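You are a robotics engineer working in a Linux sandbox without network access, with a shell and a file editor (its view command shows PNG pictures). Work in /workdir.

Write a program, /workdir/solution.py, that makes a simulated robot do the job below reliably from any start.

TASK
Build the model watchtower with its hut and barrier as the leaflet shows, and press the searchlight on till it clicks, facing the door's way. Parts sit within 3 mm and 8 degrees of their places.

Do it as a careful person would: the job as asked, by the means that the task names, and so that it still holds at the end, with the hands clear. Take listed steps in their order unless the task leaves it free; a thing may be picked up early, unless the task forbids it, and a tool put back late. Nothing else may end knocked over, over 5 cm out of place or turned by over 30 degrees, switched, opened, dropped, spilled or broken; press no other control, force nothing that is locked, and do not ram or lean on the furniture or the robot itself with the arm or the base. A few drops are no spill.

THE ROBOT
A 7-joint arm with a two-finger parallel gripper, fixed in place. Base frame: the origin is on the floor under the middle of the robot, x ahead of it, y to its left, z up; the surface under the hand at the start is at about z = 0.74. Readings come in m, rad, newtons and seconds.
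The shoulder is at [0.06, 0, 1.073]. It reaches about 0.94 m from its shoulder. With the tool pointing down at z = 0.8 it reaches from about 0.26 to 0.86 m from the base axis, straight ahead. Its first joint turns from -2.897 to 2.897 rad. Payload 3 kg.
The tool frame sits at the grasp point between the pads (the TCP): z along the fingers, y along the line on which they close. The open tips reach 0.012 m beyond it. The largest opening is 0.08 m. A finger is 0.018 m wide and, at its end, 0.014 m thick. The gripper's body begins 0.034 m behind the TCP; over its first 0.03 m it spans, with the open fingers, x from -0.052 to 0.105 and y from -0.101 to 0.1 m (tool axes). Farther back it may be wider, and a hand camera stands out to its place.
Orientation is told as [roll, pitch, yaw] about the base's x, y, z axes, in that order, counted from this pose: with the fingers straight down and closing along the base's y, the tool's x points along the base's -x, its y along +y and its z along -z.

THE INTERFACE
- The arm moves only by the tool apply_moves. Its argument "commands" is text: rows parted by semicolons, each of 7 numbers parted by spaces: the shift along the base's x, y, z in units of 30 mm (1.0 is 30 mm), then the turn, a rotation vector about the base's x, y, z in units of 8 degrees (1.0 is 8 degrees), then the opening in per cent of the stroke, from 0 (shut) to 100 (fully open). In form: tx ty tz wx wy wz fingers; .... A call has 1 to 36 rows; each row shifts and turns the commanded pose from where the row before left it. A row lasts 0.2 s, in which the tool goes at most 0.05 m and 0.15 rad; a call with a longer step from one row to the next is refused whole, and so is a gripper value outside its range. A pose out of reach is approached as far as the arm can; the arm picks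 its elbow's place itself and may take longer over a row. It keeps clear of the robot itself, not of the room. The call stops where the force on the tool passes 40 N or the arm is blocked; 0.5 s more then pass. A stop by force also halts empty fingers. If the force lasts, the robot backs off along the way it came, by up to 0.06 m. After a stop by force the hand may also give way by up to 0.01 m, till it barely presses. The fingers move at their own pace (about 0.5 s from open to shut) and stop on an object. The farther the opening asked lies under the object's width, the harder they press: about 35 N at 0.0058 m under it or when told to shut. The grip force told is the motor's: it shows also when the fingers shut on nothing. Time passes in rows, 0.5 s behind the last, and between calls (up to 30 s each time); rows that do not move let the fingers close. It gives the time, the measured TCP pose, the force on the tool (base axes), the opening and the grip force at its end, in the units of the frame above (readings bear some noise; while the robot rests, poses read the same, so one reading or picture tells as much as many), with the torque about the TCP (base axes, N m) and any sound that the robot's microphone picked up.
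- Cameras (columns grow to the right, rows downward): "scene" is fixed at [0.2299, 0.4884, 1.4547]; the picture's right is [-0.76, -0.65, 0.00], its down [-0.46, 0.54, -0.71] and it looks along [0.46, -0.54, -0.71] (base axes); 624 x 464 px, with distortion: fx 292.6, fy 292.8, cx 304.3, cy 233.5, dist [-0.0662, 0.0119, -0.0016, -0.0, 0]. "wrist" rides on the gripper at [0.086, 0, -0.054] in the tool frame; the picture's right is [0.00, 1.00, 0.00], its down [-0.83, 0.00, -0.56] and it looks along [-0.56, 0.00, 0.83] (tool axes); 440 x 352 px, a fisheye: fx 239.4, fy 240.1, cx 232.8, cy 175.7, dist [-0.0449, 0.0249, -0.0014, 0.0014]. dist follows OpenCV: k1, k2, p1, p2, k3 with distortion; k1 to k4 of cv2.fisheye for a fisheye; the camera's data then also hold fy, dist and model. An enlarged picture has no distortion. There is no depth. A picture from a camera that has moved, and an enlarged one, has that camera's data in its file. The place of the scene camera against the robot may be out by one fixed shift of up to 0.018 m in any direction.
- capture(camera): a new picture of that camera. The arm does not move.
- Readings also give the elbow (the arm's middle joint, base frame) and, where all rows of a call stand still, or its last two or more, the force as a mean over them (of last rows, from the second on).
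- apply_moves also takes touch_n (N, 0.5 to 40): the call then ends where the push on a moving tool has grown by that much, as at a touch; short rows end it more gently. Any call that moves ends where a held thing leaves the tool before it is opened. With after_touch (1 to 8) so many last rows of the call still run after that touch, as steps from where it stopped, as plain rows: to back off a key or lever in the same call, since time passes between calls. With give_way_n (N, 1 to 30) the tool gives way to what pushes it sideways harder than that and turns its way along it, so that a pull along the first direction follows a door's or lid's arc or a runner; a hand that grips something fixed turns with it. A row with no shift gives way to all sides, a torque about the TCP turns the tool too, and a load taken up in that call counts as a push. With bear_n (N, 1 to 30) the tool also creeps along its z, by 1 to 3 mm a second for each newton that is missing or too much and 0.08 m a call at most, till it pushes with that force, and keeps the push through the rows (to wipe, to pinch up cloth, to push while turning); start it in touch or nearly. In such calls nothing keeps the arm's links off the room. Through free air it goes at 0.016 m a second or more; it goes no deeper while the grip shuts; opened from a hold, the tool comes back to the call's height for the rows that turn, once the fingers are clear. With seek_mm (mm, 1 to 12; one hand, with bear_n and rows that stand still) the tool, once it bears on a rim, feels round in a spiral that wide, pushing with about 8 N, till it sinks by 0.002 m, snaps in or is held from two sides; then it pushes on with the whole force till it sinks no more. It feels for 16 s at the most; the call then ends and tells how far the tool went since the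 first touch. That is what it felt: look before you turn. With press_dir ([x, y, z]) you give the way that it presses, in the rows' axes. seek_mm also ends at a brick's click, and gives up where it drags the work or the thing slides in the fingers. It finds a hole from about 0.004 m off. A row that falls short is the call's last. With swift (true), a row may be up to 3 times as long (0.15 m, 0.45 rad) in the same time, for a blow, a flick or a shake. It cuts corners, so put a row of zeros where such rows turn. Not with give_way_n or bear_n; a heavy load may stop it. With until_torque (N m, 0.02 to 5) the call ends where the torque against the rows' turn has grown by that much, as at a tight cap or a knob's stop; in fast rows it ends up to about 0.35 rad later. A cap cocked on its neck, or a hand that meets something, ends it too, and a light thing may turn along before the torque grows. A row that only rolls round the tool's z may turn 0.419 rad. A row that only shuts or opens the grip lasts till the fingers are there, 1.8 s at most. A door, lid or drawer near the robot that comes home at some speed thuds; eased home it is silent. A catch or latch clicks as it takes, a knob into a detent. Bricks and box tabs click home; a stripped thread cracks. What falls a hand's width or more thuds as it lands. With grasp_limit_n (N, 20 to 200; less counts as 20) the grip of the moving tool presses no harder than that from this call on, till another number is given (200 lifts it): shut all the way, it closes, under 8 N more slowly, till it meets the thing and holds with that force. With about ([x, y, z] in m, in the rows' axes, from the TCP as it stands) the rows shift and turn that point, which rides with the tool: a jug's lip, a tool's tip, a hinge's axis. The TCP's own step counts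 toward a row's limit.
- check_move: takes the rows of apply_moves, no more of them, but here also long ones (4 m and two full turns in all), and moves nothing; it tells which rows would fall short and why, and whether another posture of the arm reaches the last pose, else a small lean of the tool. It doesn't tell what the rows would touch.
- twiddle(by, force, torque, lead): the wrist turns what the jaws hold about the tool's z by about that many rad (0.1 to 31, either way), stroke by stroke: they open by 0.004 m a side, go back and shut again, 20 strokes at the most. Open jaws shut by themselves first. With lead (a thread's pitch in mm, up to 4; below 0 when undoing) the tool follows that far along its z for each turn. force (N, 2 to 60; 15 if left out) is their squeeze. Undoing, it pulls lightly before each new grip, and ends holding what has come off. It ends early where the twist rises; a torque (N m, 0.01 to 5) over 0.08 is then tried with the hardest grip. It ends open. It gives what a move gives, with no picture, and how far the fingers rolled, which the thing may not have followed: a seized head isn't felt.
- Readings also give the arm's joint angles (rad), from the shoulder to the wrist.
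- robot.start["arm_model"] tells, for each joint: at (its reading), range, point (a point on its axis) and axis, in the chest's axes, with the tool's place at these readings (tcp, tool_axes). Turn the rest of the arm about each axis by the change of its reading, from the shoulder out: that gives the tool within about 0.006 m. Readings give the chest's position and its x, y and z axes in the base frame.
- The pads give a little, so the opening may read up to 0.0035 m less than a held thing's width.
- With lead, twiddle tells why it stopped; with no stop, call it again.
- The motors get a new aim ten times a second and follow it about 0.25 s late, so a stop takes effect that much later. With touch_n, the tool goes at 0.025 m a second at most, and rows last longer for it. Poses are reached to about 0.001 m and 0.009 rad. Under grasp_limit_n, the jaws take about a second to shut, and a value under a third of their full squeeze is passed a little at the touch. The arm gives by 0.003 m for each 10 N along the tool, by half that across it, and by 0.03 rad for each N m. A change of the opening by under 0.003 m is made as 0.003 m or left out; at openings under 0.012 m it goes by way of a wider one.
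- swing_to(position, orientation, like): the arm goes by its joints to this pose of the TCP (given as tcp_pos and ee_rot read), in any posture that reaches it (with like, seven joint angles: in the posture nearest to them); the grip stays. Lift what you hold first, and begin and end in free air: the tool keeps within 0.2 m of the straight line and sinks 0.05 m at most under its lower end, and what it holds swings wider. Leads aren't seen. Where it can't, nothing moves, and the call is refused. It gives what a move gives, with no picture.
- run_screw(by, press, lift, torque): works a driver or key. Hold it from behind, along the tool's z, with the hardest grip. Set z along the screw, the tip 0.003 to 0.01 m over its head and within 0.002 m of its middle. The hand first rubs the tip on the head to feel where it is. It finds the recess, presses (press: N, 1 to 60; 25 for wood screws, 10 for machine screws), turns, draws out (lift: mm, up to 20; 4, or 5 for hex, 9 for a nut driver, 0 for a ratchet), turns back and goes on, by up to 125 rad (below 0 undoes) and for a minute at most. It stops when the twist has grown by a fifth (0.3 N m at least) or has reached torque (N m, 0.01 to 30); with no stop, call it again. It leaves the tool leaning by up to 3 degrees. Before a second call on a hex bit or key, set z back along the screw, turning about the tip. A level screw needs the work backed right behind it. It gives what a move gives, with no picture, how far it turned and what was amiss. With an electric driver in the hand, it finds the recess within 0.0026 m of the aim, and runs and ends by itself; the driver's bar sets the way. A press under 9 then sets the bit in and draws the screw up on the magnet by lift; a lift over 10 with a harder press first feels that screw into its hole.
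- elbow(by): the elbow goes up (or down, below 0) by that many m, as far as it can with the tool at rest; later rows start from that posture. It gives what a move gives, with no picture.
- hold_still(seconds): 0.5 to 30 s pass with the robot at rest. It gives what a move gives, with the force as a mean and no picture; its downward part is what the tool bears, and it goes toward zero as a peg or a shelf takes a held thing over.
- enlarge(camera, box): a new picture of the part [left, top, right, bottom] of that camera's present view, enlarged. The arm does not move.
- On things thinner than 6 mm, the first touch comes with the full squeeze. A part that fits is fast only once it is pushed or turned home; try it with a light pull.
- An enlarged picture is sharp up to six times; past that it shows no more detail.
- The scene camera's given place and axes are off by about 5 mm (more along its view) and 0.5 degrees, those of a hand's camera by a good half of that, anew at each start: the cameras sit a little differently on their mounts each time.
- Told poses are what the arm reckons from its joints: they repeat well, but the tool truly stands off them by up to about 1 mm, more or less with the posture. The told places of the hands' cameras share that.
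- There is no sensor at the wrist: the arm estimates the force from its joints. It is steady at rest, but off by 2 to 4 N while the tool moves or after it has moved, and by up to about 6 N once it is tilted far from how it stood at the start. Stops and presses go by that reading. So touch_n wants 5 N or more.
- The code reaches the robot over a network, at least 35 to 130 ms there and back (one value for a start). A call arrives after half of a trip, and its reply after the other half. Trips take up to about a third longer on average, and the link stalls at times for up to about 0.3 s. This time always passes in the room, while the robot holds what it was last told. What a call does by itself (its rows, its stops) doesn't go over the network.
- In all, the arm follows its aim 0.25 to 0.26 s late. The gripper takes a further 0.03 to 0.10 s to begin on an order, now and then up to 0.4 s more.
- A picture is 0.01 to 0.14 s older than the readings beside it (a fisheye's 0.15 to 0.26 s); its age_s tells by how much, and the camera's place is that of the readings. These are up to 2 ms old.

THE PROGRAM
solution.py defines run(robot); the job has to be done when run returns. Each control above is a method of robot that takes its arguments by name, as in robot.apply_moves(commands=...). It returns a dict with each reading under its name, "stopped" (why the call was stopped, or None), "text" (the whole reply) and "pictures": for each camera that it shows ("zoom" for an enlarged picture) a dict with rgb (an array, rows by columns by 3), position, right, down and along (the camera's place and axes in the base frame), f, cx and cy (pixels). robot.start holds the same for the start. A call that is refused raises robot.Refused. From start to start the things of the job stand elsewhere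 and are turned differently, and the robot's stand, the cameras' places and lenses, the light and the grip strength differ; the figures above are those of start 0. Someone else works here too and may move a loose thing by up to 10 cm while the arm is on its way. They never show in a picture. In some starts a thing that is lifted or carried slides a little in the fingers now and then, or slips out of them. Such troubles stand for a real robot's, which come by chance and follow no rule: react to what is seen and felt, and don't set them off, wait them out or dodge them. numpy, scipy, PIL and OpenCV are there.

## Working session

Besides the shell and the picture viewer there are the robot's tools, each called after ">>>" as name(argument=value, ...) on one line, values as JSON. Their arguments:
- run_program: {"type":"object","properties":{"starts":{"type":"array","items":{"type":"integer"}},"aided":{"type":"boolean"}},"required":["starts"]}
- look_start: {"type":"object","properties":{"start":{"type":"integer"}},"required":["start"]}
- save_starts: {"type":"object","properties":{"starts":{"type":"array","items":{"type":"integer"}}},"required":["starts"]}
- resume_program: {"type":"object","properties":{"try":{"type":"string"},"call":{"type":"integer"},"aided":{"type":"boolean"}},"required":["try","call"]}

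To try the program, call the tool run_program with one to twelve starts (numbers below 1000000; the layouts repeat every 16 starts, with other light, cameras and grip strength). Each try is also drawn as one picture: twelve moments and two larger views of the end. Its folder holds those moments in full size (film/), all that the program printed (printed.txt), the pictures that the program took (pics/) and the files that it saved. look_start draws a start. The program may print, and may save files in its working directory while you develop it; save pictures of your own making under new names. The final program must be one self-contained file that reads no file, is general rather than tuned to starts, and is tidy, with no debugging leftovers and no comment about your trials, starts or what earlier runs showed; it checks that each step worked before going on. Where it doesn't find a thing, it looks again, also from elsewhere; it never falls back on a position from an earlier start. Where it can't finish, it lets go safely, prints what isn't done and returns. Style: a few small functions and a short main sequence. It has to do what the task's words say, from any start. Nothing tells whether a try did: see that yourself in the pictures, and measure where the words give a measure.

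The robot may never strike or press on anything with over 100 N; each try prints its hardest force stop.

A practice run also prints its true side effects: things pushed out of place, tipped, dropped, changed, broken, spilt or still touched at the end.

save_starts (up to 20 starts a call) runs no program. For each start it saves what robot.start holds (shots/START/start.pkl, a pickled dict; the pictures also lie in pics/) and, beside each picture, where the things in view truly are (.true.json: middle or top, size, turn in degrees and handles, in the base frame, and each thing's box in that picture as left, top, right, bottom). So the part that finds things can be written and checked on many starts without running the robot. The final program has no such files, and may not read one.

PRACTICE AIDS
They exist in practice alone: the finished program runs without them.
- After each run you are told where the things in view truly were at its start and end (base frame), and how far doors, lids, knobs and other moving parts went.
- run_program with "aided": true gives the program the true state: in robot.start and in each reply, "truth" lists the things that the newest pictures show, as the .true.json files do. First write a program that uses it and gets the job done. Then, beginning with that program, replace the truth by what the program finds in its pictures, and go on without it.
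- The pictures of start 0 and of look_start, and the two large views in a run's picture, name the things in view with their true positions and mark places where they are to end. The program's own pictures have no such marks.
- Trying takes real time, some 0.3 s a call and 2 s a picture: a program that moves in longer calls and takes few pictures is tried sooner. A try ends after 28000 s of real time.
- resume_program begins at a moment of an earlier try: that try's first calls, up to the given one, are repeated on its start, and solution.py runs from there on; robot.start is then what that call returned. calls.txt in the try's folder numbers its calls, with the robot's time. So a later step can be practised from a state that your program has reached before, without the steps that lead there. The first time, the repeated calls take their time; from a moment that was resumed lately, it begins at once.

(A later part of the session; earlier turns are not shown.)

```bash
cd /workdir; cat > solution.py <<'EOF'
import numpy as np, pickle
def run(robot):
    r = robot.enlarge(camera="scene", box=[0, 80, 270, 360])
    print(r["text"])
    print({k:(v if k!='rgb' else v.shape) for k,v in r["pictures"]["zoom"].items()})
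    for box in ([20,240,130,340],[60,190,170,280],[100,130,210,220],[130,100,240,190],[90,270,200,355],[140,210,250,300],[170,160,260,250]):
        robot.enlarge(camera="scene", box=box)
EOF
```

```text
(no output)
```

>>> run_program(starts=[13], aided=true)

```text
start 13: the program ran to its end; ended at 1 s after 8 calls; force stops 0; side effects: none; picture: runs/002_start13/film.png
truly, at the start (base frame, m): tower base middle [0.397, 0.583, 0.755], turned -50.0 degrees; door storey middle [0.305, 0.722, 0.77], turned -27.0 degrees; slit storey middle [0.22, 0.569, 0.763], turned 84.0 degrees; window storey middle [0.54, 0.41, 0.766], turned -42.0 degrees; tower ledge middle [0.551, 0.533, 0.751], turned 58.0 degrees; lookout cabin middle [0.224, 0.796, 0.762], turned 124.0 degrees; railed roof middle [0.428, 0.741, 0.752], turned -108.0 degrees; door stair middle [0.16, 0.653, 0.749], turned -82.0 degrees; sentry hut middle [0.375, 0.433, 0.764], turned -78.0 degrees; pointed roof middle [0.482, 0.675, 0.751], turned 13.0 degrees; striped barrier middle [0.344, 0.345, 0.752], turned 158.0 degrees; searchlight middle [0.588, 0.467, 0.75], turned -175.0 degrees
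truly, at the end (base frame, m): tower base middle [0.397, 0.583, 0.755], turned -50.0 degrees; door storey middle [0.305, 0.722, 0.77], turned -27.0 degrees; slit storey middle [0.22, 0.569, 0.763], turned 84.0 degrees; window storey middle [0.54, 0.41, 0.766], turned -42.0 degrees; tower ledge middle [0.551, 0.533, 0.751], turned 58.0 degrees; lookout cabin middle [0.224, 0.796, 0.762], turned 124.0 degrees; railed roof middle [0.428, 0.741, 0.752], turned -108.0 degrees; door stair middle [0.16, 0.653, 0.749], turned -82.0 degrees; sentry hut middle [0.375, 0.433, 0.764], turned -78.0 degrees; pointed roof middle [0.482, 0.675, 0.751], turned 13.0 degrees; striped barrier middle [0.344, 0.345, 0.752], turned 158.0 degrees; searchlight middle [0.588, 0.467, 0.75], turned -175.0 degrees
1.53 times; it has an f, cx and cy of its own
{'position': array([0.227 , 0.6465, 1.4499]), 'right': array([-0.4555, -0.8903,  0.    ]), 'down': array([-0.8302,  0.4247, -0.3611]), 'along': array([ 0.3215, -0.1645, -0.9325]), 'f': 489.9, 'cx': 539.9, 'cy': 250.2, 'age_s': 0.088, 'rgb': (458, 624, 3)}
```

```bash
cd /workdir; ls -R runs/002_start13; cat runs/002_start13/calls.txt
```

```text
runs/002_start13:
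calls.txt
film
film.png
pics
printed.txt
solution.py

runs/002_start13/film:
00_0s.png
01_0s.png
02_0s.png
03_0s.png
04_0s.png
05_0s.png
06_1s.png
07_1s.png
08_1s.png
09_1s.png
10_1s.png
11_1s.png

runs/002_start13/pics:
000_scene.json
000_scene.png
000_wrist.json
000_wrist.png
001_zoom.json
001_zoom.png
002_zoom.json
002_zoom.png
003_zoom.json
003_zoom.png
004_zoom.json
004_zoom.png
005_zoom.json
005_zoom.png
006_zoom.json
006_zoom.png
007_zoom.json
007_zoom.png
008_zoom.json
008_zoom.png
1 0.1 s enlarge
2 0.2 s enlarge
3 0.3 s enlarge
4 0.5 s enlarge
5 0.6 s enlarge
6 0.7 s enlarge
7 0.8 s enlarge
8 1.0 s enlarge
```

View /workdir/runs/002_start13/pics/001_zoom.png

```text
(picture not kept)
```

```bash
cd /workdir; python3 -c "
import cv2,numpy as np
a=[cv2.imread(f'runs/002_start13/pics/00{i}_zoom.png') for i in range(2,9)]
print([x.shape for x in a])
a=[cv2.resize(x,(624,464)) for x in a]
cv2.imwrite('tmp/a.png',np.vstack([np.hstack(a[:2]),np.hstack(a[2:4])]))
cv2.imwrite('tmp/b.png',np.vstack([np.hstack(a[4:6]),np.hstack([a[6],a[6]*0])]))
"
```

```text
[(458, 624, 3), (458, 624, 3), (458, 624, 3), (458, 624, 3), (458, 624, 3), (458, 624, 3), (458, 624, 3)]
```

View /workdir/tmp/a.png

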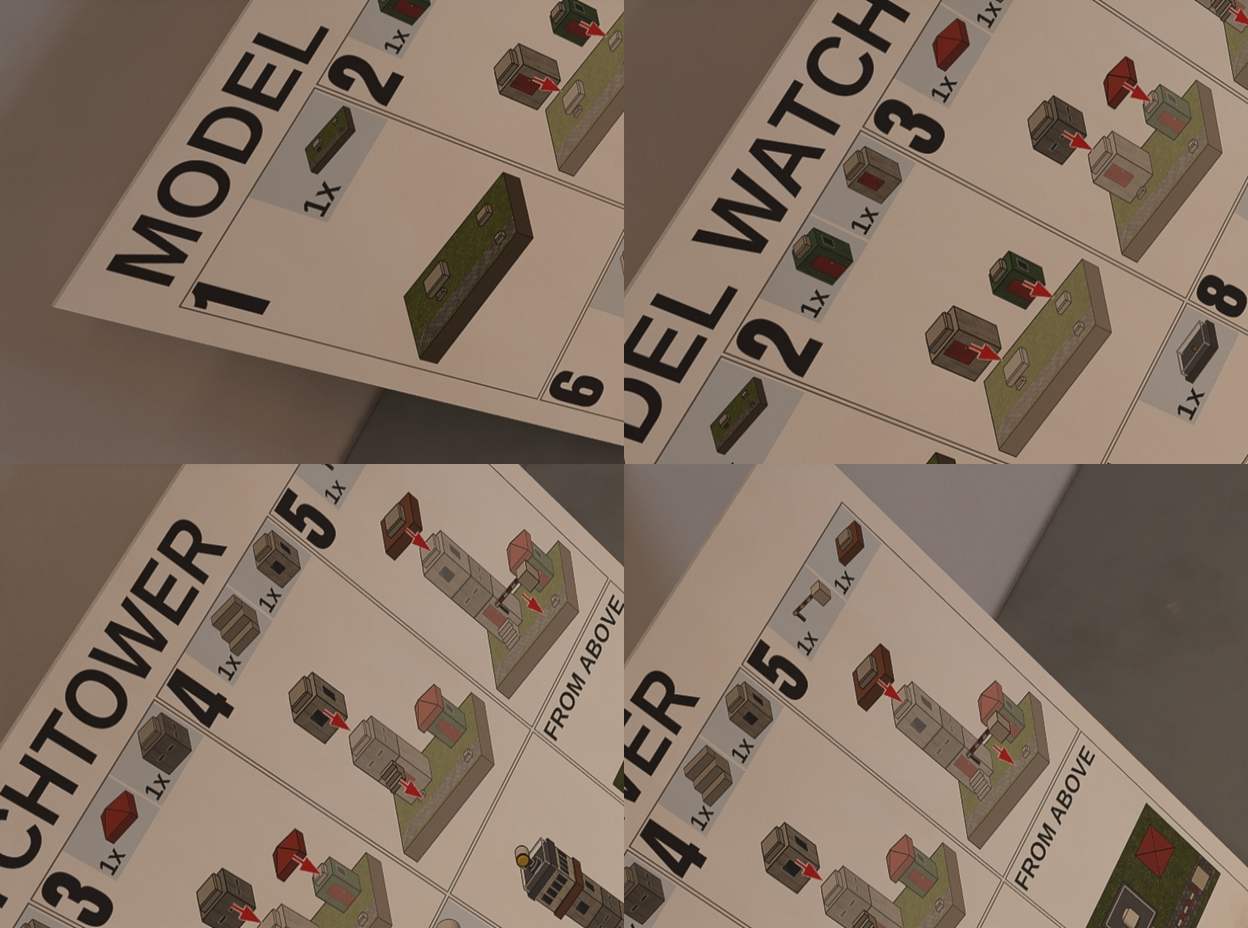

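```bash
cd /workdir; mkdir -p dev; cat > dev/mini.py <<'EOF'
import numpy as np, pickle, cv2, os, sys
from scipy.spatial.transform import Rotation as Rot
R0=np.diag([-1.,1,-1])
def Rof(r): return Rot.from_euler('xyz',r['ee_rot']).as_matrix()@R0
def rz(a): return Rot.from_euler('z',a).as_matrix()
def ry(a): return Rot.from_euler('y',a).as_matrix()
def rx(a): return Rot.from_euler('x',a).as_matrix()
CAM=np.array([0.086,0,-0.054]); ALONG=np.array([-0.56,0,0.828])
class Arm:
    def __init__(s,robot):
        s.r=robot; s.last=robot.start; s.open=100; s.log=[]
    @property
    def p(s): return np.array(s.last['tcp_pos'])
    @property
    def R(s): return Rof(s.last)
    def go(s,p,R=None,op=None,step=0.045,**kw):
        if op is not None: s.open=op
        R=s.R if R is None else R
        d=np.array(p)-s.p; w=Rot.from_matrix(R@s.R.T).as_rotvec()
        n=int(max(1,np.ceil(np.linalg.norm(d)/step),np.ceil(np.linalg.norm(w)/0.14)))
        row=' '.join(f'{v:.5f}' for v in [*(d/n/0.03),*(w/n/np.radians(8)),s.open])
        while n>0:
            k=min(n,36); n-=k
            s.last=s.r.apply_moves(commands=';'.join([row]*k),**kw)
            if s.last['stopped']: print('STOP',s.last['stopped']); break
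        return s.last
    def view(s,target,az,tilt,dist):
        R=rz(az)@ry(-tilt)@R0
        return s.go(np.array(target)-R@ALONG*dist-R@CAM,R)
    def zoom(s,target,half,cam='wrist',tag=None):
        if cam=='wrist':
            R=s.R; c=s.p+R@CAM; P=dict(s.r.start['pictures']['wrist'])
            P.update(position=c,right=R@[0,1,0],down=R@[-0.828,0,-0.56],along=R@ALONG)
        else: P=s.r.start['pictures']['scene']
        u=proj(P,np.array([target]))[0]; h=half/np.linalg.norm(np.array(target)-P['position'])*P['f']
        H,W=P['rgb'].shape[:2]
        box=[int(max(0,u[0]-h*W/H)),int(max(0,u[1]-h)),int(min(W,u[0]+h*W/H)),int(min(H,u[1]+h))]
        r=s.r.enlarge(camera=cam,box=box)
        s.log.append(dict(tag=tag,cam=cam,pic=r['pictures']['zoom'],truth=r.get('truth'),tcp=s.p,R=s.R,box=box,text=r['text']))
        return r
def proj(P,X):
    Y=(X-P['position'])@np.array([P['right'],P['down'],P['along']]).T
    x=Y[:,:2]/Y[:,2:]; r=np.linalg.norm(x,axis=1,keepdims=True)+1e-9
    m=P.get('model')
    if m=='fisheye':
        t=np.arctan(r); k=P['dist']; x=x/r*t*(1+k[0]*t**2+k[1]*t**4+k[2]*t**6+k[3]*t**8)
    elif m=='radial':
        k=P['dist']; x=x*(1+k[0]*r**2+k[1]*r**4+k[4]*r**6)
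    return x*[P['f'],P.get('fy',P['f'])]+[P['cx'],P['cy']]
def back(P,uv,z):
    uv=np.array(uv,float).reshape(-1,1,2); K=np.array([[P['f'],0,P['cx']],[0,P.get('fy',P['f']),P['cy']],[0,0,1]])
    m=P.get('model')
    x=(cv2.fisheye.undistortPoints(uv,K,np.array(P['dist'])) if m=='fisheye' else cv2.undistortPoints(uv,K,np.array(P['dist']) if m else None)).reshape(-1,2)
    d=np.c_[x,np.ones(len(x))]@np.array([P['right'],P['down'],P['along']])
    return P['position']+d*((z-P['position'][2])/d[:,2])[:,None]
EOF
python3 -c "
import sys; sys.path.insert(0,'dev')
from mini import *
s=pickle.load(open('shots/14/start.pkl','rb')); P=s['pictures']['scene']
print(back(P,[[308,226],[424,201]],0.745))
for z in (0.9,0.95,1.0,1.02): print(back(P,[[293,127],[422,109]],z))
"
cat > dev/e1.py <<'EOF'
def run(robot):
    print(os.getcwd(), os.path.exists('/workdir/dev/mini.py'))
    a=Arm(robot)
    c=np.array([0.95,0.21,0.87])
    a.view(c,0.2,np.radians(25),0.30)
    print(a.last['text']); print(a.last['pictures'].keys())
    r=robot.capture(camera='wrist'); print(r['text'],r.keys())
    for box in ([40,30,400,320],[60,60,200,172],[150,60,290,172],[260,60,400,172],[60,160,200,272],[150,160,290,272],[260,160,400,272]):
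        r=robot.enlarge(camera='wrist',box=box); print(r['text'],r.keys(),{k:(v if k!='rgb' else v.shape) for k,v in r["pictures"]["zoom"].items()})
    robot.enlarge(camera='scene',box=[280,100,440,240])
EOF
cat dev/mini.py dev/e1.py > solution.py
```

```text
[[0.85875138 0.44019362 0.745     ]
 [0.85259746 0.01051795 0.745     ]]
[[ 1.20753109  0.38817952  0.9       ]
 [ 1.20028809 -0.1503998   0.9       ]]
[[ 1.1194563   0.41147672  0.95      ]
 [ 1.1128683  -0.07839765  0.95      ]]
[[ 1.0313815   0.43477393  1.        ]
 [ 1.0254485  -0.00639549  1.        ]]
[[0.99615158 0.44409281 1.02      ]
 [0.99048058 0.02240537 1.02      ]]
```

```bash
cd /workdir; cat > dev/e1.py <<'EOF'
def run(robot):
    print(os.getcwd(), os.path.exists('/workdir/dev/mini.py'))
    a=Arm(robot)
    c=np.array([0.93,0.225,0.88])
    a.view(c+[0,0,0.07],0.0,np.radians(38),0.33)
    print(a.last['text']); print(a.last['pictures'].keys())
    r=robot.capture(camera='wrist'); print(r['text'],r.keys())
    up=np.array([0.47,0,0.88]); 
    a.zoom(c,0.2)
    for v in (0.05,-0.08):
        for u in (0.165,0.083,0,-0.083,-0.165):
            r=a.zoom(c+up*v+[0,u,0],0.062)
    print(r['text'],r.keys(),{k:(v if k!='rgb' else v.shape) for k,v in r["pictures"]["zoom"].items()})
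    robot.enlarge(camera='scene',box=[400,100,624,280])
EOF
cat dev/mini.py dev/e1.py > solution.py
```

```text
(no output)
```

>>> run_program(starts=[14], aided=true)

```text
start 14: the program ran to its end; ended at 3 s after 14 calls; force stops 0; side effects: none; picture: runs/003_start14/film.png
truly, at the start (base frame, m): tower base middle [0.693, 0.151, 0.755], turned 25.0 degrees; door storey middle [0.519, 0.132, 0.77], turned 149.0 degrees; slit storey middle [0.763, 0.38, 0.763], turned -136.0 degrees; window storey middle [0.757, -0.17, 0.766], turned 106.0 degrees; tower ledge middle [0.593, 0.496, 0.751], turned -168.0 degrees; lookout cabin middle [0.5, 0.228, 0.762], turned -123.0 degrees; railed roof middle [0.584, -0.104, 0.752], turned 8.0 degrees; door stair middle [0.585, 0.278, 0.749], turned -30.0 degrees; sentry hut middle [0.458, 0.503, 0.764], turned 54.0 degrees; pointed roof middle [0.661, 0.381, 0.751], turned 166.0 degrees; striped barrier middle [0.759, -0.015, 0.752], turned 139.0 degrees; searchlight middle [0.42, 0.164, 0.75], turned -180.0 degrees
truly, at the end (base frame, m): tower base middle [0.693, 0.151, 0.755], turned 25.0 degrees; door storey middle [0.519, 0.132, 0.77], turned 149.0 degrees; slit storey middle [0.763, 0.38, 0.763], turned -136.0 degrees; window storey middle [0.757, -0.17, 0.766], turned 106.0 degrees; tower ledge middle [0.593, 0.496, 0.751], turned -168.0 degrees; lookout cabin middle [0.5, 0.228, 0.762], turned -123.0 degrees; railed roof middle [0.584, -0.104, 0.752], turned 8.0 degrees; door stair middle [0.585, 0.278, 0.749], turned -30.0 degrees; sentry hut middle [0.458, 0.503, 0.764], turned 54.0 degrees; pointed roof middle [0.661, 0.381, 0.751], turned 166.0 degrees; striped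 barrier middle [0.759, -0.015, 0.752], turned 139.0 degrees; searchlight middle [0.42, 0.164, 0.75], turned -180.0 degrees; leaflet middle [0.934, 0.225, 0.873], turned -90.0 degrees
/workdir/runs/003_start14 True
time: 1.9
tcp_pos: [0.7173, 0.2249, 1.0618]
ee_rot: [0.003, -0.662, -0.007]
contact_force: [-0.9, -3.1, -1.6]
torque: [0.31, -0.16, 0.26]
gripper_width: 0.08
gripper_force: 0.0
joint angles: [0.243, 0.244, 0.077, 1.984, -0.663, 0.344, 0.883]
elbow: [0.2099, 0.044, 1.36]
joints allow a turn about the tool's z of: [2.269, -4.712]
chest position: [-0.0001, -0.0002, 1.073]
chest axes: [[1.0, 0.0, 0.0], [0.0, 1.0, 0.0001], [0.0, -0.0001, 1.0]]
dict_keys([])
taken dict_keys(['stopped', 'text', 'taken', 'truth', 'pictures'])
3.12 times; it has an f, cx and cy of its own dict_keys(['stopped', 'text', '3.12 times; it has an f, cx and cy of its own', 'truth', 'pictures']) {'position': array([0.6163, 0.2268, 1.0522]), 'right': array([0.0025, 1.    , 0.0032]), 'down': array([ 0.3057, -0.0038,  0.9522]), 'along': array([ 0.9522, -0.0015, -0.3057]), 'f': 747.5, 'cx': 624.5, 'cy': 572.2, 'age_s': 0.165, 'rgb': (440, 440, 3)}
```

```bash
cd /workdir; ls runs/003_start14/pics | grep png; python3 -c "
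import cv2,numpy as np,glob
f=sorted(glob.glob('runs/003_start14/pics/*zoom.png'))
a=[cv2.imread(x) for x in f]
print([x.shape for x in a])
b=[cv2.resize(x[::-1,::-1],(440,440)) for x in a[1:11]]
cv2.imwrite('tmp/a.png',np.vstack([np.hstack(b[:3]),np.hstack(b[3:6])]))
cv2.imwrite('tmp/b.png',np.vstack([np.hstack(b[6:8]),np.hstack(b[8:10])]))
cv2.imwrite('tmp/c.png',a[-1])
"
```

```text
000_scene.png
000_wrist.png
002_wrist.png
003_zoom.png
004_zoom.png
005_zoom.png
006_zoom.png
007_zoom.png
008_zoom.png
009_zoom.png
010_zoom.png
011_zoom.png
012_zoom.png
013_zoom.png
014_zoom.png
[(440, 440, 3), (440, 440, 3), (440, 440, 3), (440, 440, 3), (440, 440, 3), (440, 440, 3), (440, 440, 3), (440, 440, 3), (440, 440, 3), (440, 440, 3), (440, 440, 3), (458, 624, 3)]
```

View /workdir/tmp/a.png

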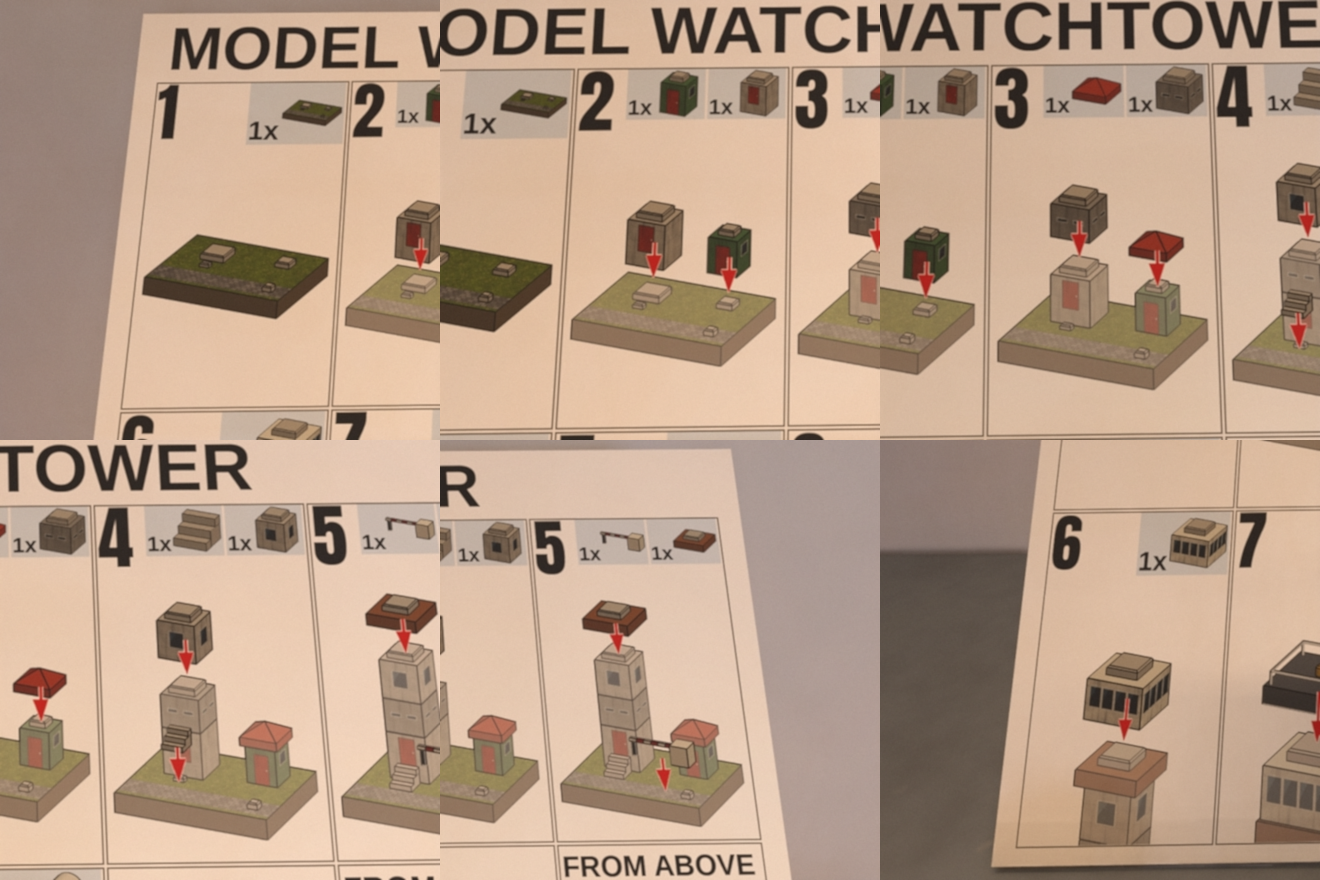

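View /workdir/tmp/b.png

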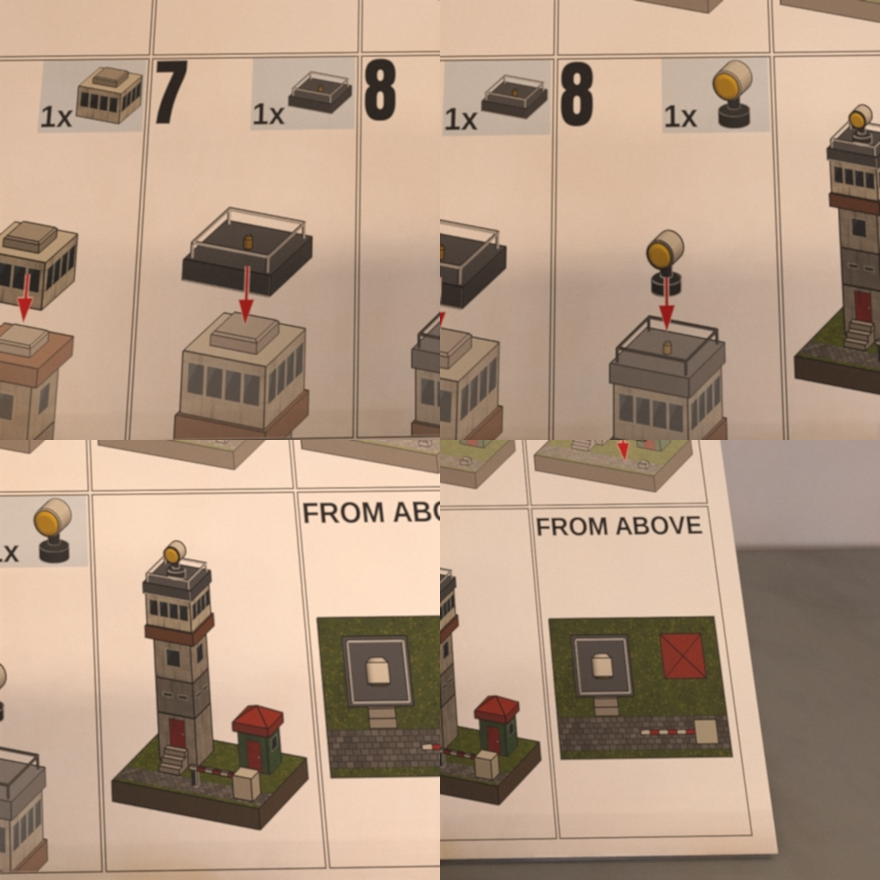

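View /workdir/tmp/c.png

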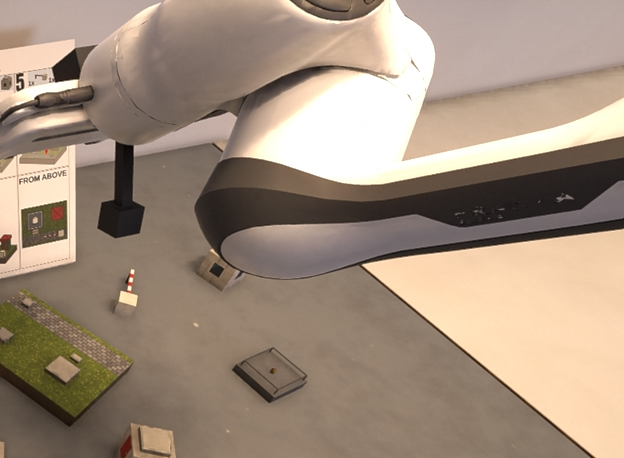

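```bash
cd /workdir; cat > dev/e2.py <<'EOF'
def run(robot):
    a=Arm(robot)
    T={t['name']:t for t in robot.start['truth']}
    print(T.keys())
    names=sorted([n for n in T if n!='leaflet'],key=lambda n:np.arctan2(T[n]['centre'][1],T[n]['centre'][0]))
    for k,(az,tilt) in enumerate([(0,-34),(-95,15),(-5,15),(85,15),(175,0)]):
        for n in (names if k%2==0 else names[::-1]):
            c=np.array(T[n]['centre']); b=np.arctan2(c[1],c[0])
            d=0.26 if n=='tower base' else 0.22
            if az==175: d=0.27
            a.view(c,b+np.radians(az),np.radians(tilt),d)
            a.zoom(c,max(0.034,np.linalg.norm(T[n]['size'])*0.52),tag=n)
    pickle.dump(a.log,open('log.pkl','wb'))
EOF
cat dev/mini.py dev/e2.py > solution.py
```

```text
(no output)
```

>>> run_program(starts=[14], aided=true)

```text
start 14: the program ran to its end; ended at 101 s after 120 calls; force stops 0; side effects: none; picture: runs/004_start14/film.png
truly, at the start (base frame, m): tower base middle [0.693, 0.151, 0.755], turned 25.0 degrees; door storey middle [0.519, 0.132, 0.77], turned 149.0 degrees; slit storey middle [0.763, 0.38, 0.763], turned -136.0 degrees; window storey middle [0.757, -0.17, 0.766], turned 106.0 degrees; tower ledge middle [0.593, 0.496, 0.751], turned -168.0 degrees; lookout cabin middle [0.5, 0.228, 0.762], turned -123.0 degrees; railed roof middle [0.584, -0.104, 0.752], turned 8.0 degrees; door stair middle [0.585, 0.278, 0.749], turned -30.0 degrees; sentry hut middle [0.458, 0.503, 0.764], turned 54.0 degrees; pointed roof middle [0.661, 0.381, 0.751], turned 166.0 degrees; striped barrier middle [0.759, -0.015, 0.752], turned 139.0 degrees; searchlight middle [0.42, 0.164, 0.75], turned -180.0 degrees
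truly, at the end (base frame, m): tower base middle [0.693, 0.151, 0.755], turned 25.0 degrees; door storey middle [0.519, 0.132, 0.77], turned 149.0 degrees; slit storey middle [0.763, 0.38, 0.763], turned -136.0 degrees; window storey middle [0.757, -0.17, 0.766], turned 106.0 degrees; tower ledge middle [0.593, 0.496, 0.751], turned -168.0 degrees; lookout cabin middle [0.5, 0.228, 0.762], turned -123.0 degrees; railed roof middle [0.584, -0.104, 0.752], turned 8.0 degrees; door stair middle [0.585, 0.278, 0.749], turned -30.0 degrees; sentry hut middle [0.458, 0.503, 0.764], turned 54.0 degrees; pointed roof middle [0.661, 0.381, 0.751], turned 166.0 degrees; striped barrier middle [0.759, -0.015, 0.752], turned 139.0 degrees; searchlight middle [0.42, 0.164, 0.75], turned -180.0 degrees
dict_keys(['tower base', 'door storey', 'slit storey', 'window storey', 'tower ledge', 'lookout cabin', 'railed roof', 'door stair', 'sentry hut', 'pointed roof', 'striped barrier', 'searchlight'])
```

```bash
cd /workdir; cat > dev/sheet.py <<'EOF'
import cv2,numpy as np
def sheet(ims,cols,size,path,labels=None):
    w,h=(size,size) if np.isscalar(size) else size
    a=[cv2.resize(np.ascontiguousarray(x),(w,h),interpolation=cv2.INTER_AREA if x.shape[0]>h else cv2.INTER_CUBIC) for x in ims]
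    if labels:
        for x,l in zip(a,labels): cv2.putText(x,str(l),(3,13),0,0.42,(255,255,0),1,cv2.LINE_AA)
    while len(a)%cols: a.append(a[0]*0)
    cv2.imwrite(path,np.vstack([np.hstack(a[i:i+cols]) for i in range(0,len(a),cols)])[:,:,::-1])
EOF
python3 -c "
import sys; sys.path.insert(0,'dev')
from sheet import *; import pickle
L=pickle.load(open('runs/004_start14/log.pkl','rb'))
G=[['door storey','slit storey','window storey','lookout cabin'],['tower ledge','railed roof','sentry hut','pointed roof'],['door stair','striped barrier','searchlight','tower base']]
for k,g in enumerate(G):
    sheet([e['pic']['rgb'][::-1,::-1] for n in g for e in L if e['tag']==n],5,300,f'tmp/p{k}.png')
print([e['text'][:10] for e in L[:12]])
"
```

```text
['3.99 times', '3.49 times', '3.47 times', '1.14 times', '3.46 times', '4.68 times', '3.37 times', '4.62 times', '3.75 times', '4.35 times', '2.41 times', '4.33 times']
```

View /workdir/tmp/p0.png

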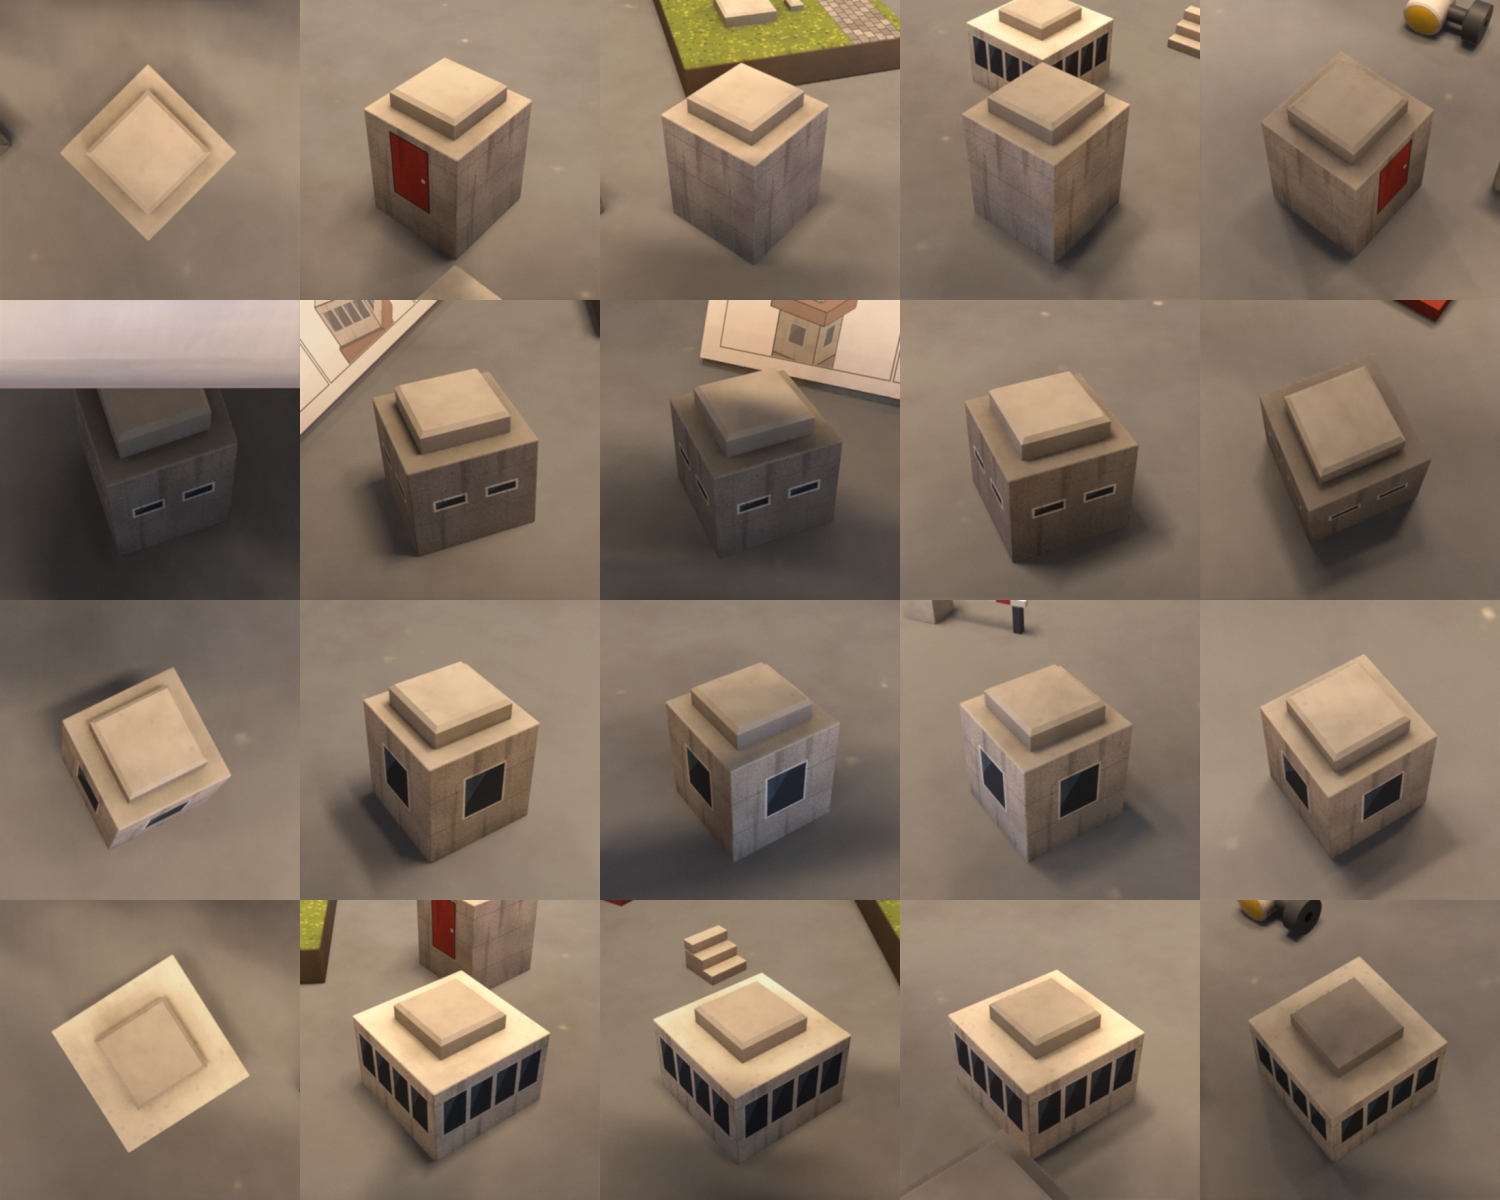

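View /workdir/tmp/p1.png

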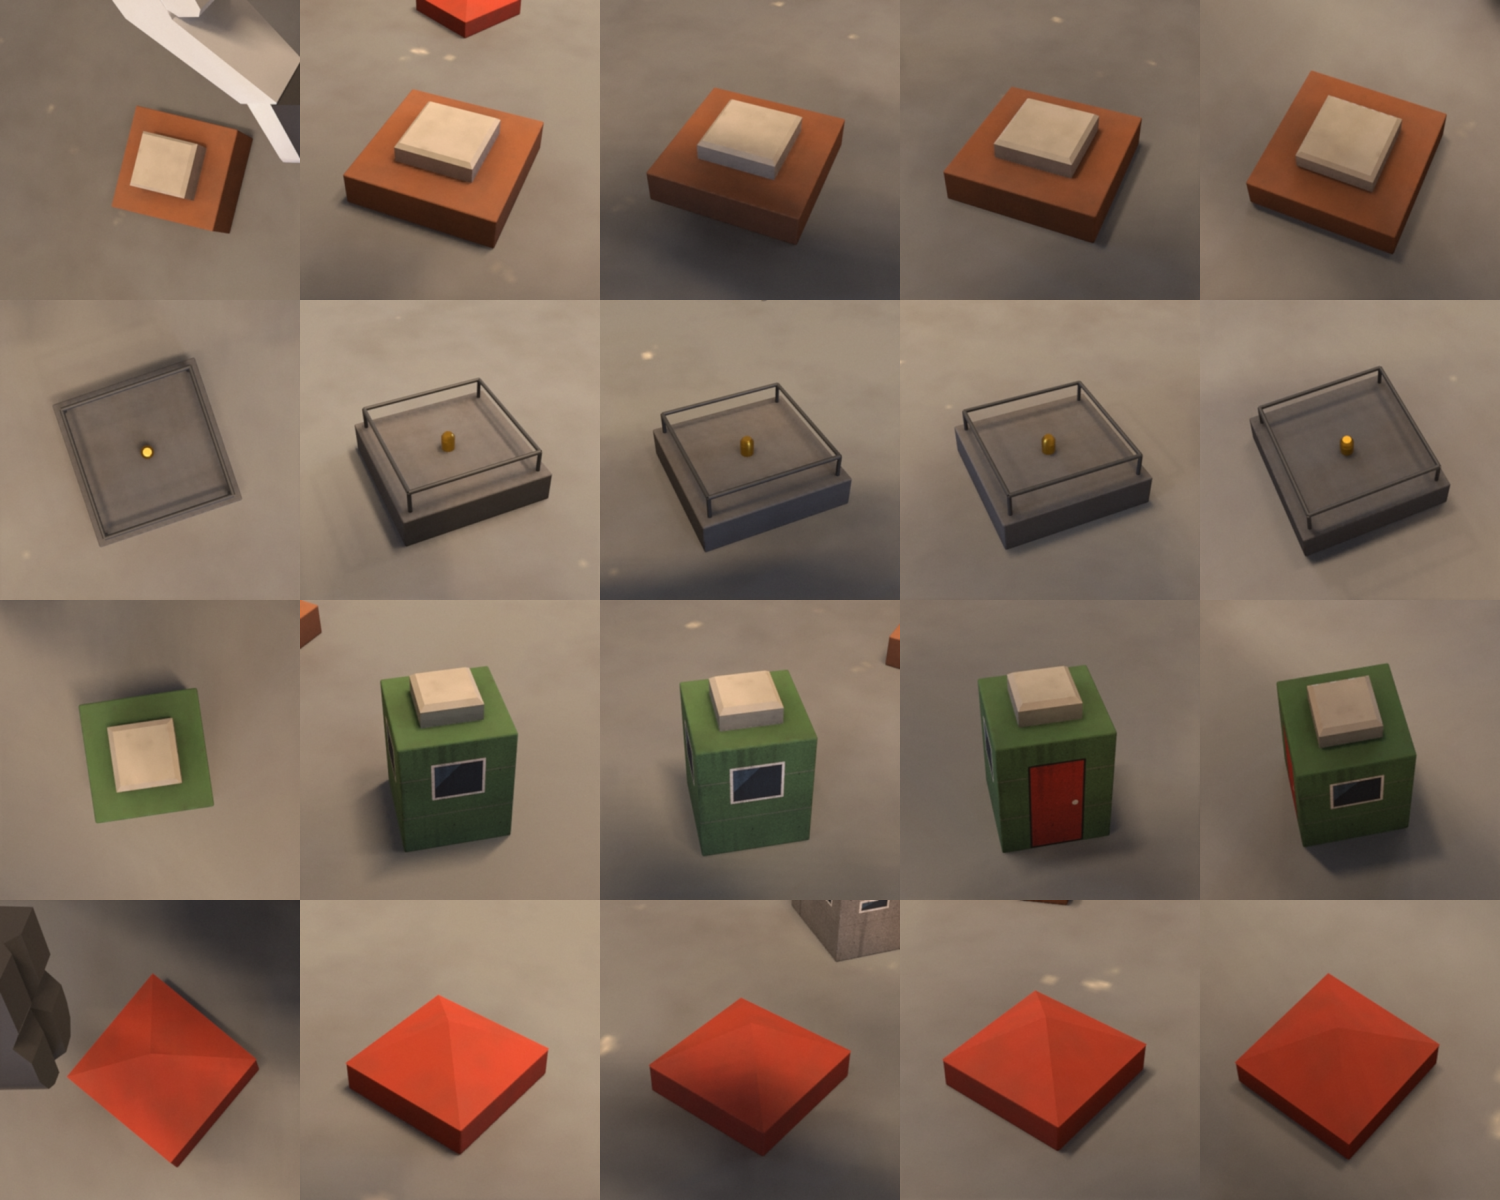

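View /workdir/tmp/p2.png

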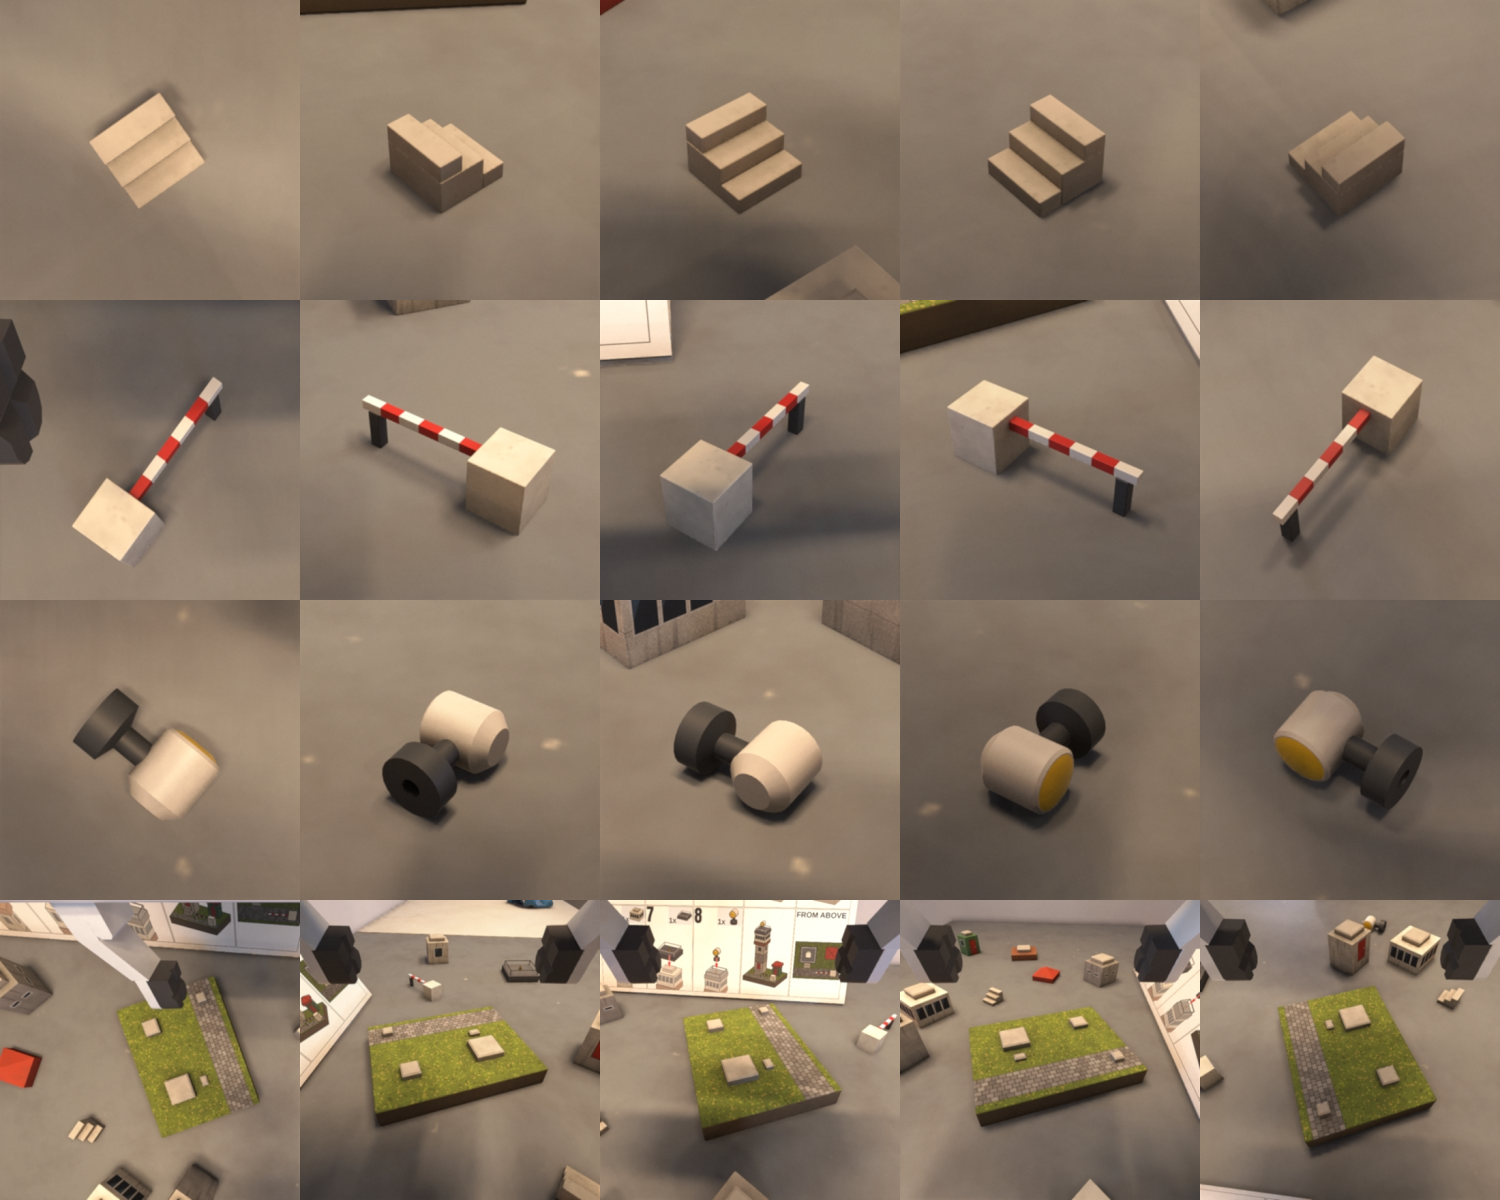

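```bash
cd /workdir; cat > dev/e3.py <<'EOF'
def run(robot):
    a=Arm(robot)
    p=np.array([0.45,0.22,0.93])
    S=robot.start['pictures']['scene']; v=p+[0,-0.03,0.05]-S['position']; v/=np.linalg.norm(v)
    el=np.arcsin(-v[2])
    for k,(roll,op) in enumerate([(0,100),(90,100),(90,30),(180,30),(0,30),(-90,30)]):
        R=rx(el)@rz(np.radians(roll))@R0
        if k==4: a.go(p,rx(el)@rz(np.radians(90))@R0)
        a.go(p,R,op); a.go(p,R,op)
        print(a.last['text'])
        a.zoom(p+R@[0.01,0,-0.09],0.13,cam='scene',tag='hand%d'%op)
        a.zoom(p+R@[0.0,0,-0.02],0.055,cam='scene',tag='hand%d'%op)
        if k in (0,2):
            r=a.zoom(p+R@[0.0,0,0.0],0.05,tag='fing%d'%op)
    a.go(p+[0,0,0.05],R0,100)
    T={t['name']:t for t in robot.start['truth']}
    c=np.array(T['tower base']['centre']); b=np.arctan2(c[1],c[0])
    Rb=rz(np.radians(T['tower base']['yaw']))
    for k,(az,tilt) in enumerate([(0,-34),(-95,10),(-5,10),(85,10),(175,0)]):
        a.view(c,b+np.radians(az),np.radians(tilt),0.28)
        a.zoom(c,0.1,tag='tower base')
        a.zoom(c+Rb@[-0.035,0.005,0.01],0.045,tag='tower base')
        a.zoom(c+Rb@[0.05,0.0,0.01],0.055,tag='tower base')
    pickle.dump(a.log,open('log.pkl','wb'))
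EOF
cat dev/mini.py dev/e3.py > solution.py
```

```text
(no output)
```

>>> run_program(starts=[12], aided=true)

```text
start 12: the program ran to its end; ended at 42 s after 48 calls; force stops 0; side effects: none; picture: runs/005_start12/film.png
truly, at the start (base frame, m): tower base middle [0.522, 0.255, 0.755], turned -64.0 degrees; door storey middle [0.418, -0.065, 0.77], turned -52.0 degrees; slit storey middle [0.708, 0.475, 0.763], turned -140.0 degrees; window storey middle [0.761, 0.014, 0.766], turned -140.0 degrees; tower ledge middle [0.506, 0.437, 0.751], turned -59.0 degrees; lookout cabin middle [0.685, 0.287, 0.762], turned -79.0 degrees; railed roof middle [0.661, -0.191, 0.752], turned 33.0 degrees; door stair middle [0.653, 0.146, 0.749], turned -41.0 degrees; sentry hut middle [0.754, 0.294, 0.764], turned 167.0 degrees; pointed roof middle [0.568, 0.1, 0.751], turned -71.0 degrees; striped barrier middle [0.819, -0.169, 0.752], turned -88.0 degrees; searchlight middle [0.528, -0.087, 0.75], turned 20.0 degrees
truly, at the end (base frame, m): tower base middle [0.522, 0.255, 0.755], turned -64.0 degrees; door storey middle [0.418, -0.065, 0.77], turned -52.0 degrees; slit storey middle [0.708, 0.475, 0.763], turned -140.0 degrees; window storey middle [0.761, 0.014, 0.766], turned -140.0 degrees; tower ledge middle [0.506, 0.437, 0.751], turned -59.0 degrees; lookout cabin middle [0.685, 0.287, 0.762], turned -79.0 degrees; railed roof middle [0.661, -0.191, 0.752], turned 33.0 degrees; door stair middle [0.653, 0.146, 0.749], turned -41.0 degrees; sentry hut middle [0.754, 0.294, 0.764], turned 167.0 degrees; pointed roof middle [0.568, 0.1, 0.751], turned -71.0 degrees; searchlight middle [0.528, -0.087, 0.75], turned 20.0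 degrees; leaflet middle [0.925, 0.172, 0.873], turned -88.0 degrees
torque: [-0.32, -0.2, -0.14]
gripper_width: 0.0799
gripper_force: 0.1
joint angles: [0.25, -0.08, 0.161, 2.62, 1.11, 0.642, -0.524]
elbow: [0.111, 0.027, 1.3949]
joints allow a turn about the tool's z of: [2.618, -2.967]
chest position: [0.0, -0.0001, 1.073]
chest axes: [[1.0, 0.0, 0.0], [0.0, 1.0, 0.0], [0.0, 0.0, 1.0]]
time: 7.1
tcp_pos: [0.4502, 0.2206, 0.9301]
ee_rot: [0.0, -0.609, 1.573]
contact_force: [-1.4, 1.7, 1.2]
torque: [-0.3, -0.18, -0.3]
gripper_width: 0.0799
gripper_force: 0.1
joint angles: [0.283, -0.08, 0.129, 2.62, 1.098, 0.642, -2.084]
elbow: [0.1109, 0.0259, 1.395]
joints allow a turn about the tool's z of: [4.014, -1.571]
chest position: [0.0, -0.0001, 1.073]
chest axes: [[1.0, 0.0, 0.0], [0.0, 1.0, 0.0], [0.0, 0.0, 1.0]]
time: 9.3
tcp_pos: [0.45, 0.2199, 0.9299]
ee_rot: [-0.004, -0.614, 1.566]
contact_force: [-2.2, 1.7, 1.8]
torque: [-0.37, -0.26, -0.31]
gripper_width: 0.0245
gripper_force: 0.0
joint angles: [0.283, -0.082, 0.127, 2.623, 1.114, 0.639, -2.091]
elbow: [0.1109, 0.0259, 1.395]
joints allow a turn about the tool's z of: [4.014, -1.571]
chest position: [0.0, -0.0001, 1.073]
chest axes: [[1.0, 0.0, 0.0], [0.0, 1.0, 0.0], [0.0, 0.0, 1.0]]
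time: 13.5
tcp_pos: [0.4502, 0.2199, 0.9303]
ee_rot: [-0.614, 0.002, 3.138]
contact_force: [-3.1, 2.2, 4.1]
torque: [-0.55, -0.26, -0.19]
gripper_width: 0.0245
gripper_force: 0.1
joint angles: [0.567, -0.084, -0.155, 2.625, 1.087, 0.623, -3.648]
elbow: [0.1131, 0.0187, 1.395]
joints allow a turn about the tool's z of: [5.585, 0.0]
chest position: [0.0, -0.0001, 1.073]
chest axes: [[1.0, 0.0, 0.0], [0.0, 1.0, 0.0], [0.0, 0.0, 1.0]]
time: 20.3
tcp_pos: [0.4502, 0.2208, 0.93]
ee_rot: [0.618, 0.0, 0.005]
contact_force: [-1.9, 1.4, 2.3]
torque: [-0.29, -0.33, -0.22]
gripper_width: 0.0245
gripper_force: 0.0
joint angles: [0.468, -0.077, -0.059, 2.62, 1.093, 0.639, -0.518]
elbow: [0.1139, 0.022, 1.394]
joints allow a turn about the tool's z of: [2.443, -3.142]
chest position: [-0.0001, -0.0001, 1.073]
chest axes: [[1.0, 0.0, 0.0001], [0.0, 1.0, 0.0], [-0.0001, 0.0, 1.0]]
time: 24.2
tcp_pos: [0.4503, 0.2194, 0.9298]
ee_rot: [-0.002, 0.611, -1.571]
contact_force: [1.4, 0.5, 2.3]
torque: [-0.28, -0.02, 0.13]
gripper_width: 0.0245
gripper_force: 0.1
joint angles: [0.421, -0.08, -0.012, 2.621, 1.089, 0.637, 1.061]
elbow: [0.1132, 0.022, 1.3949]
joints allow a turn about the tool's z of: [0.873, -4.712]
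chest position: [0.0, -0.0001, 1.073]
chest axes: [[1.0, 0.0, 0.0], [0.0, 1.0, 0.0], [0.0, 0.0, 1.0]]
```

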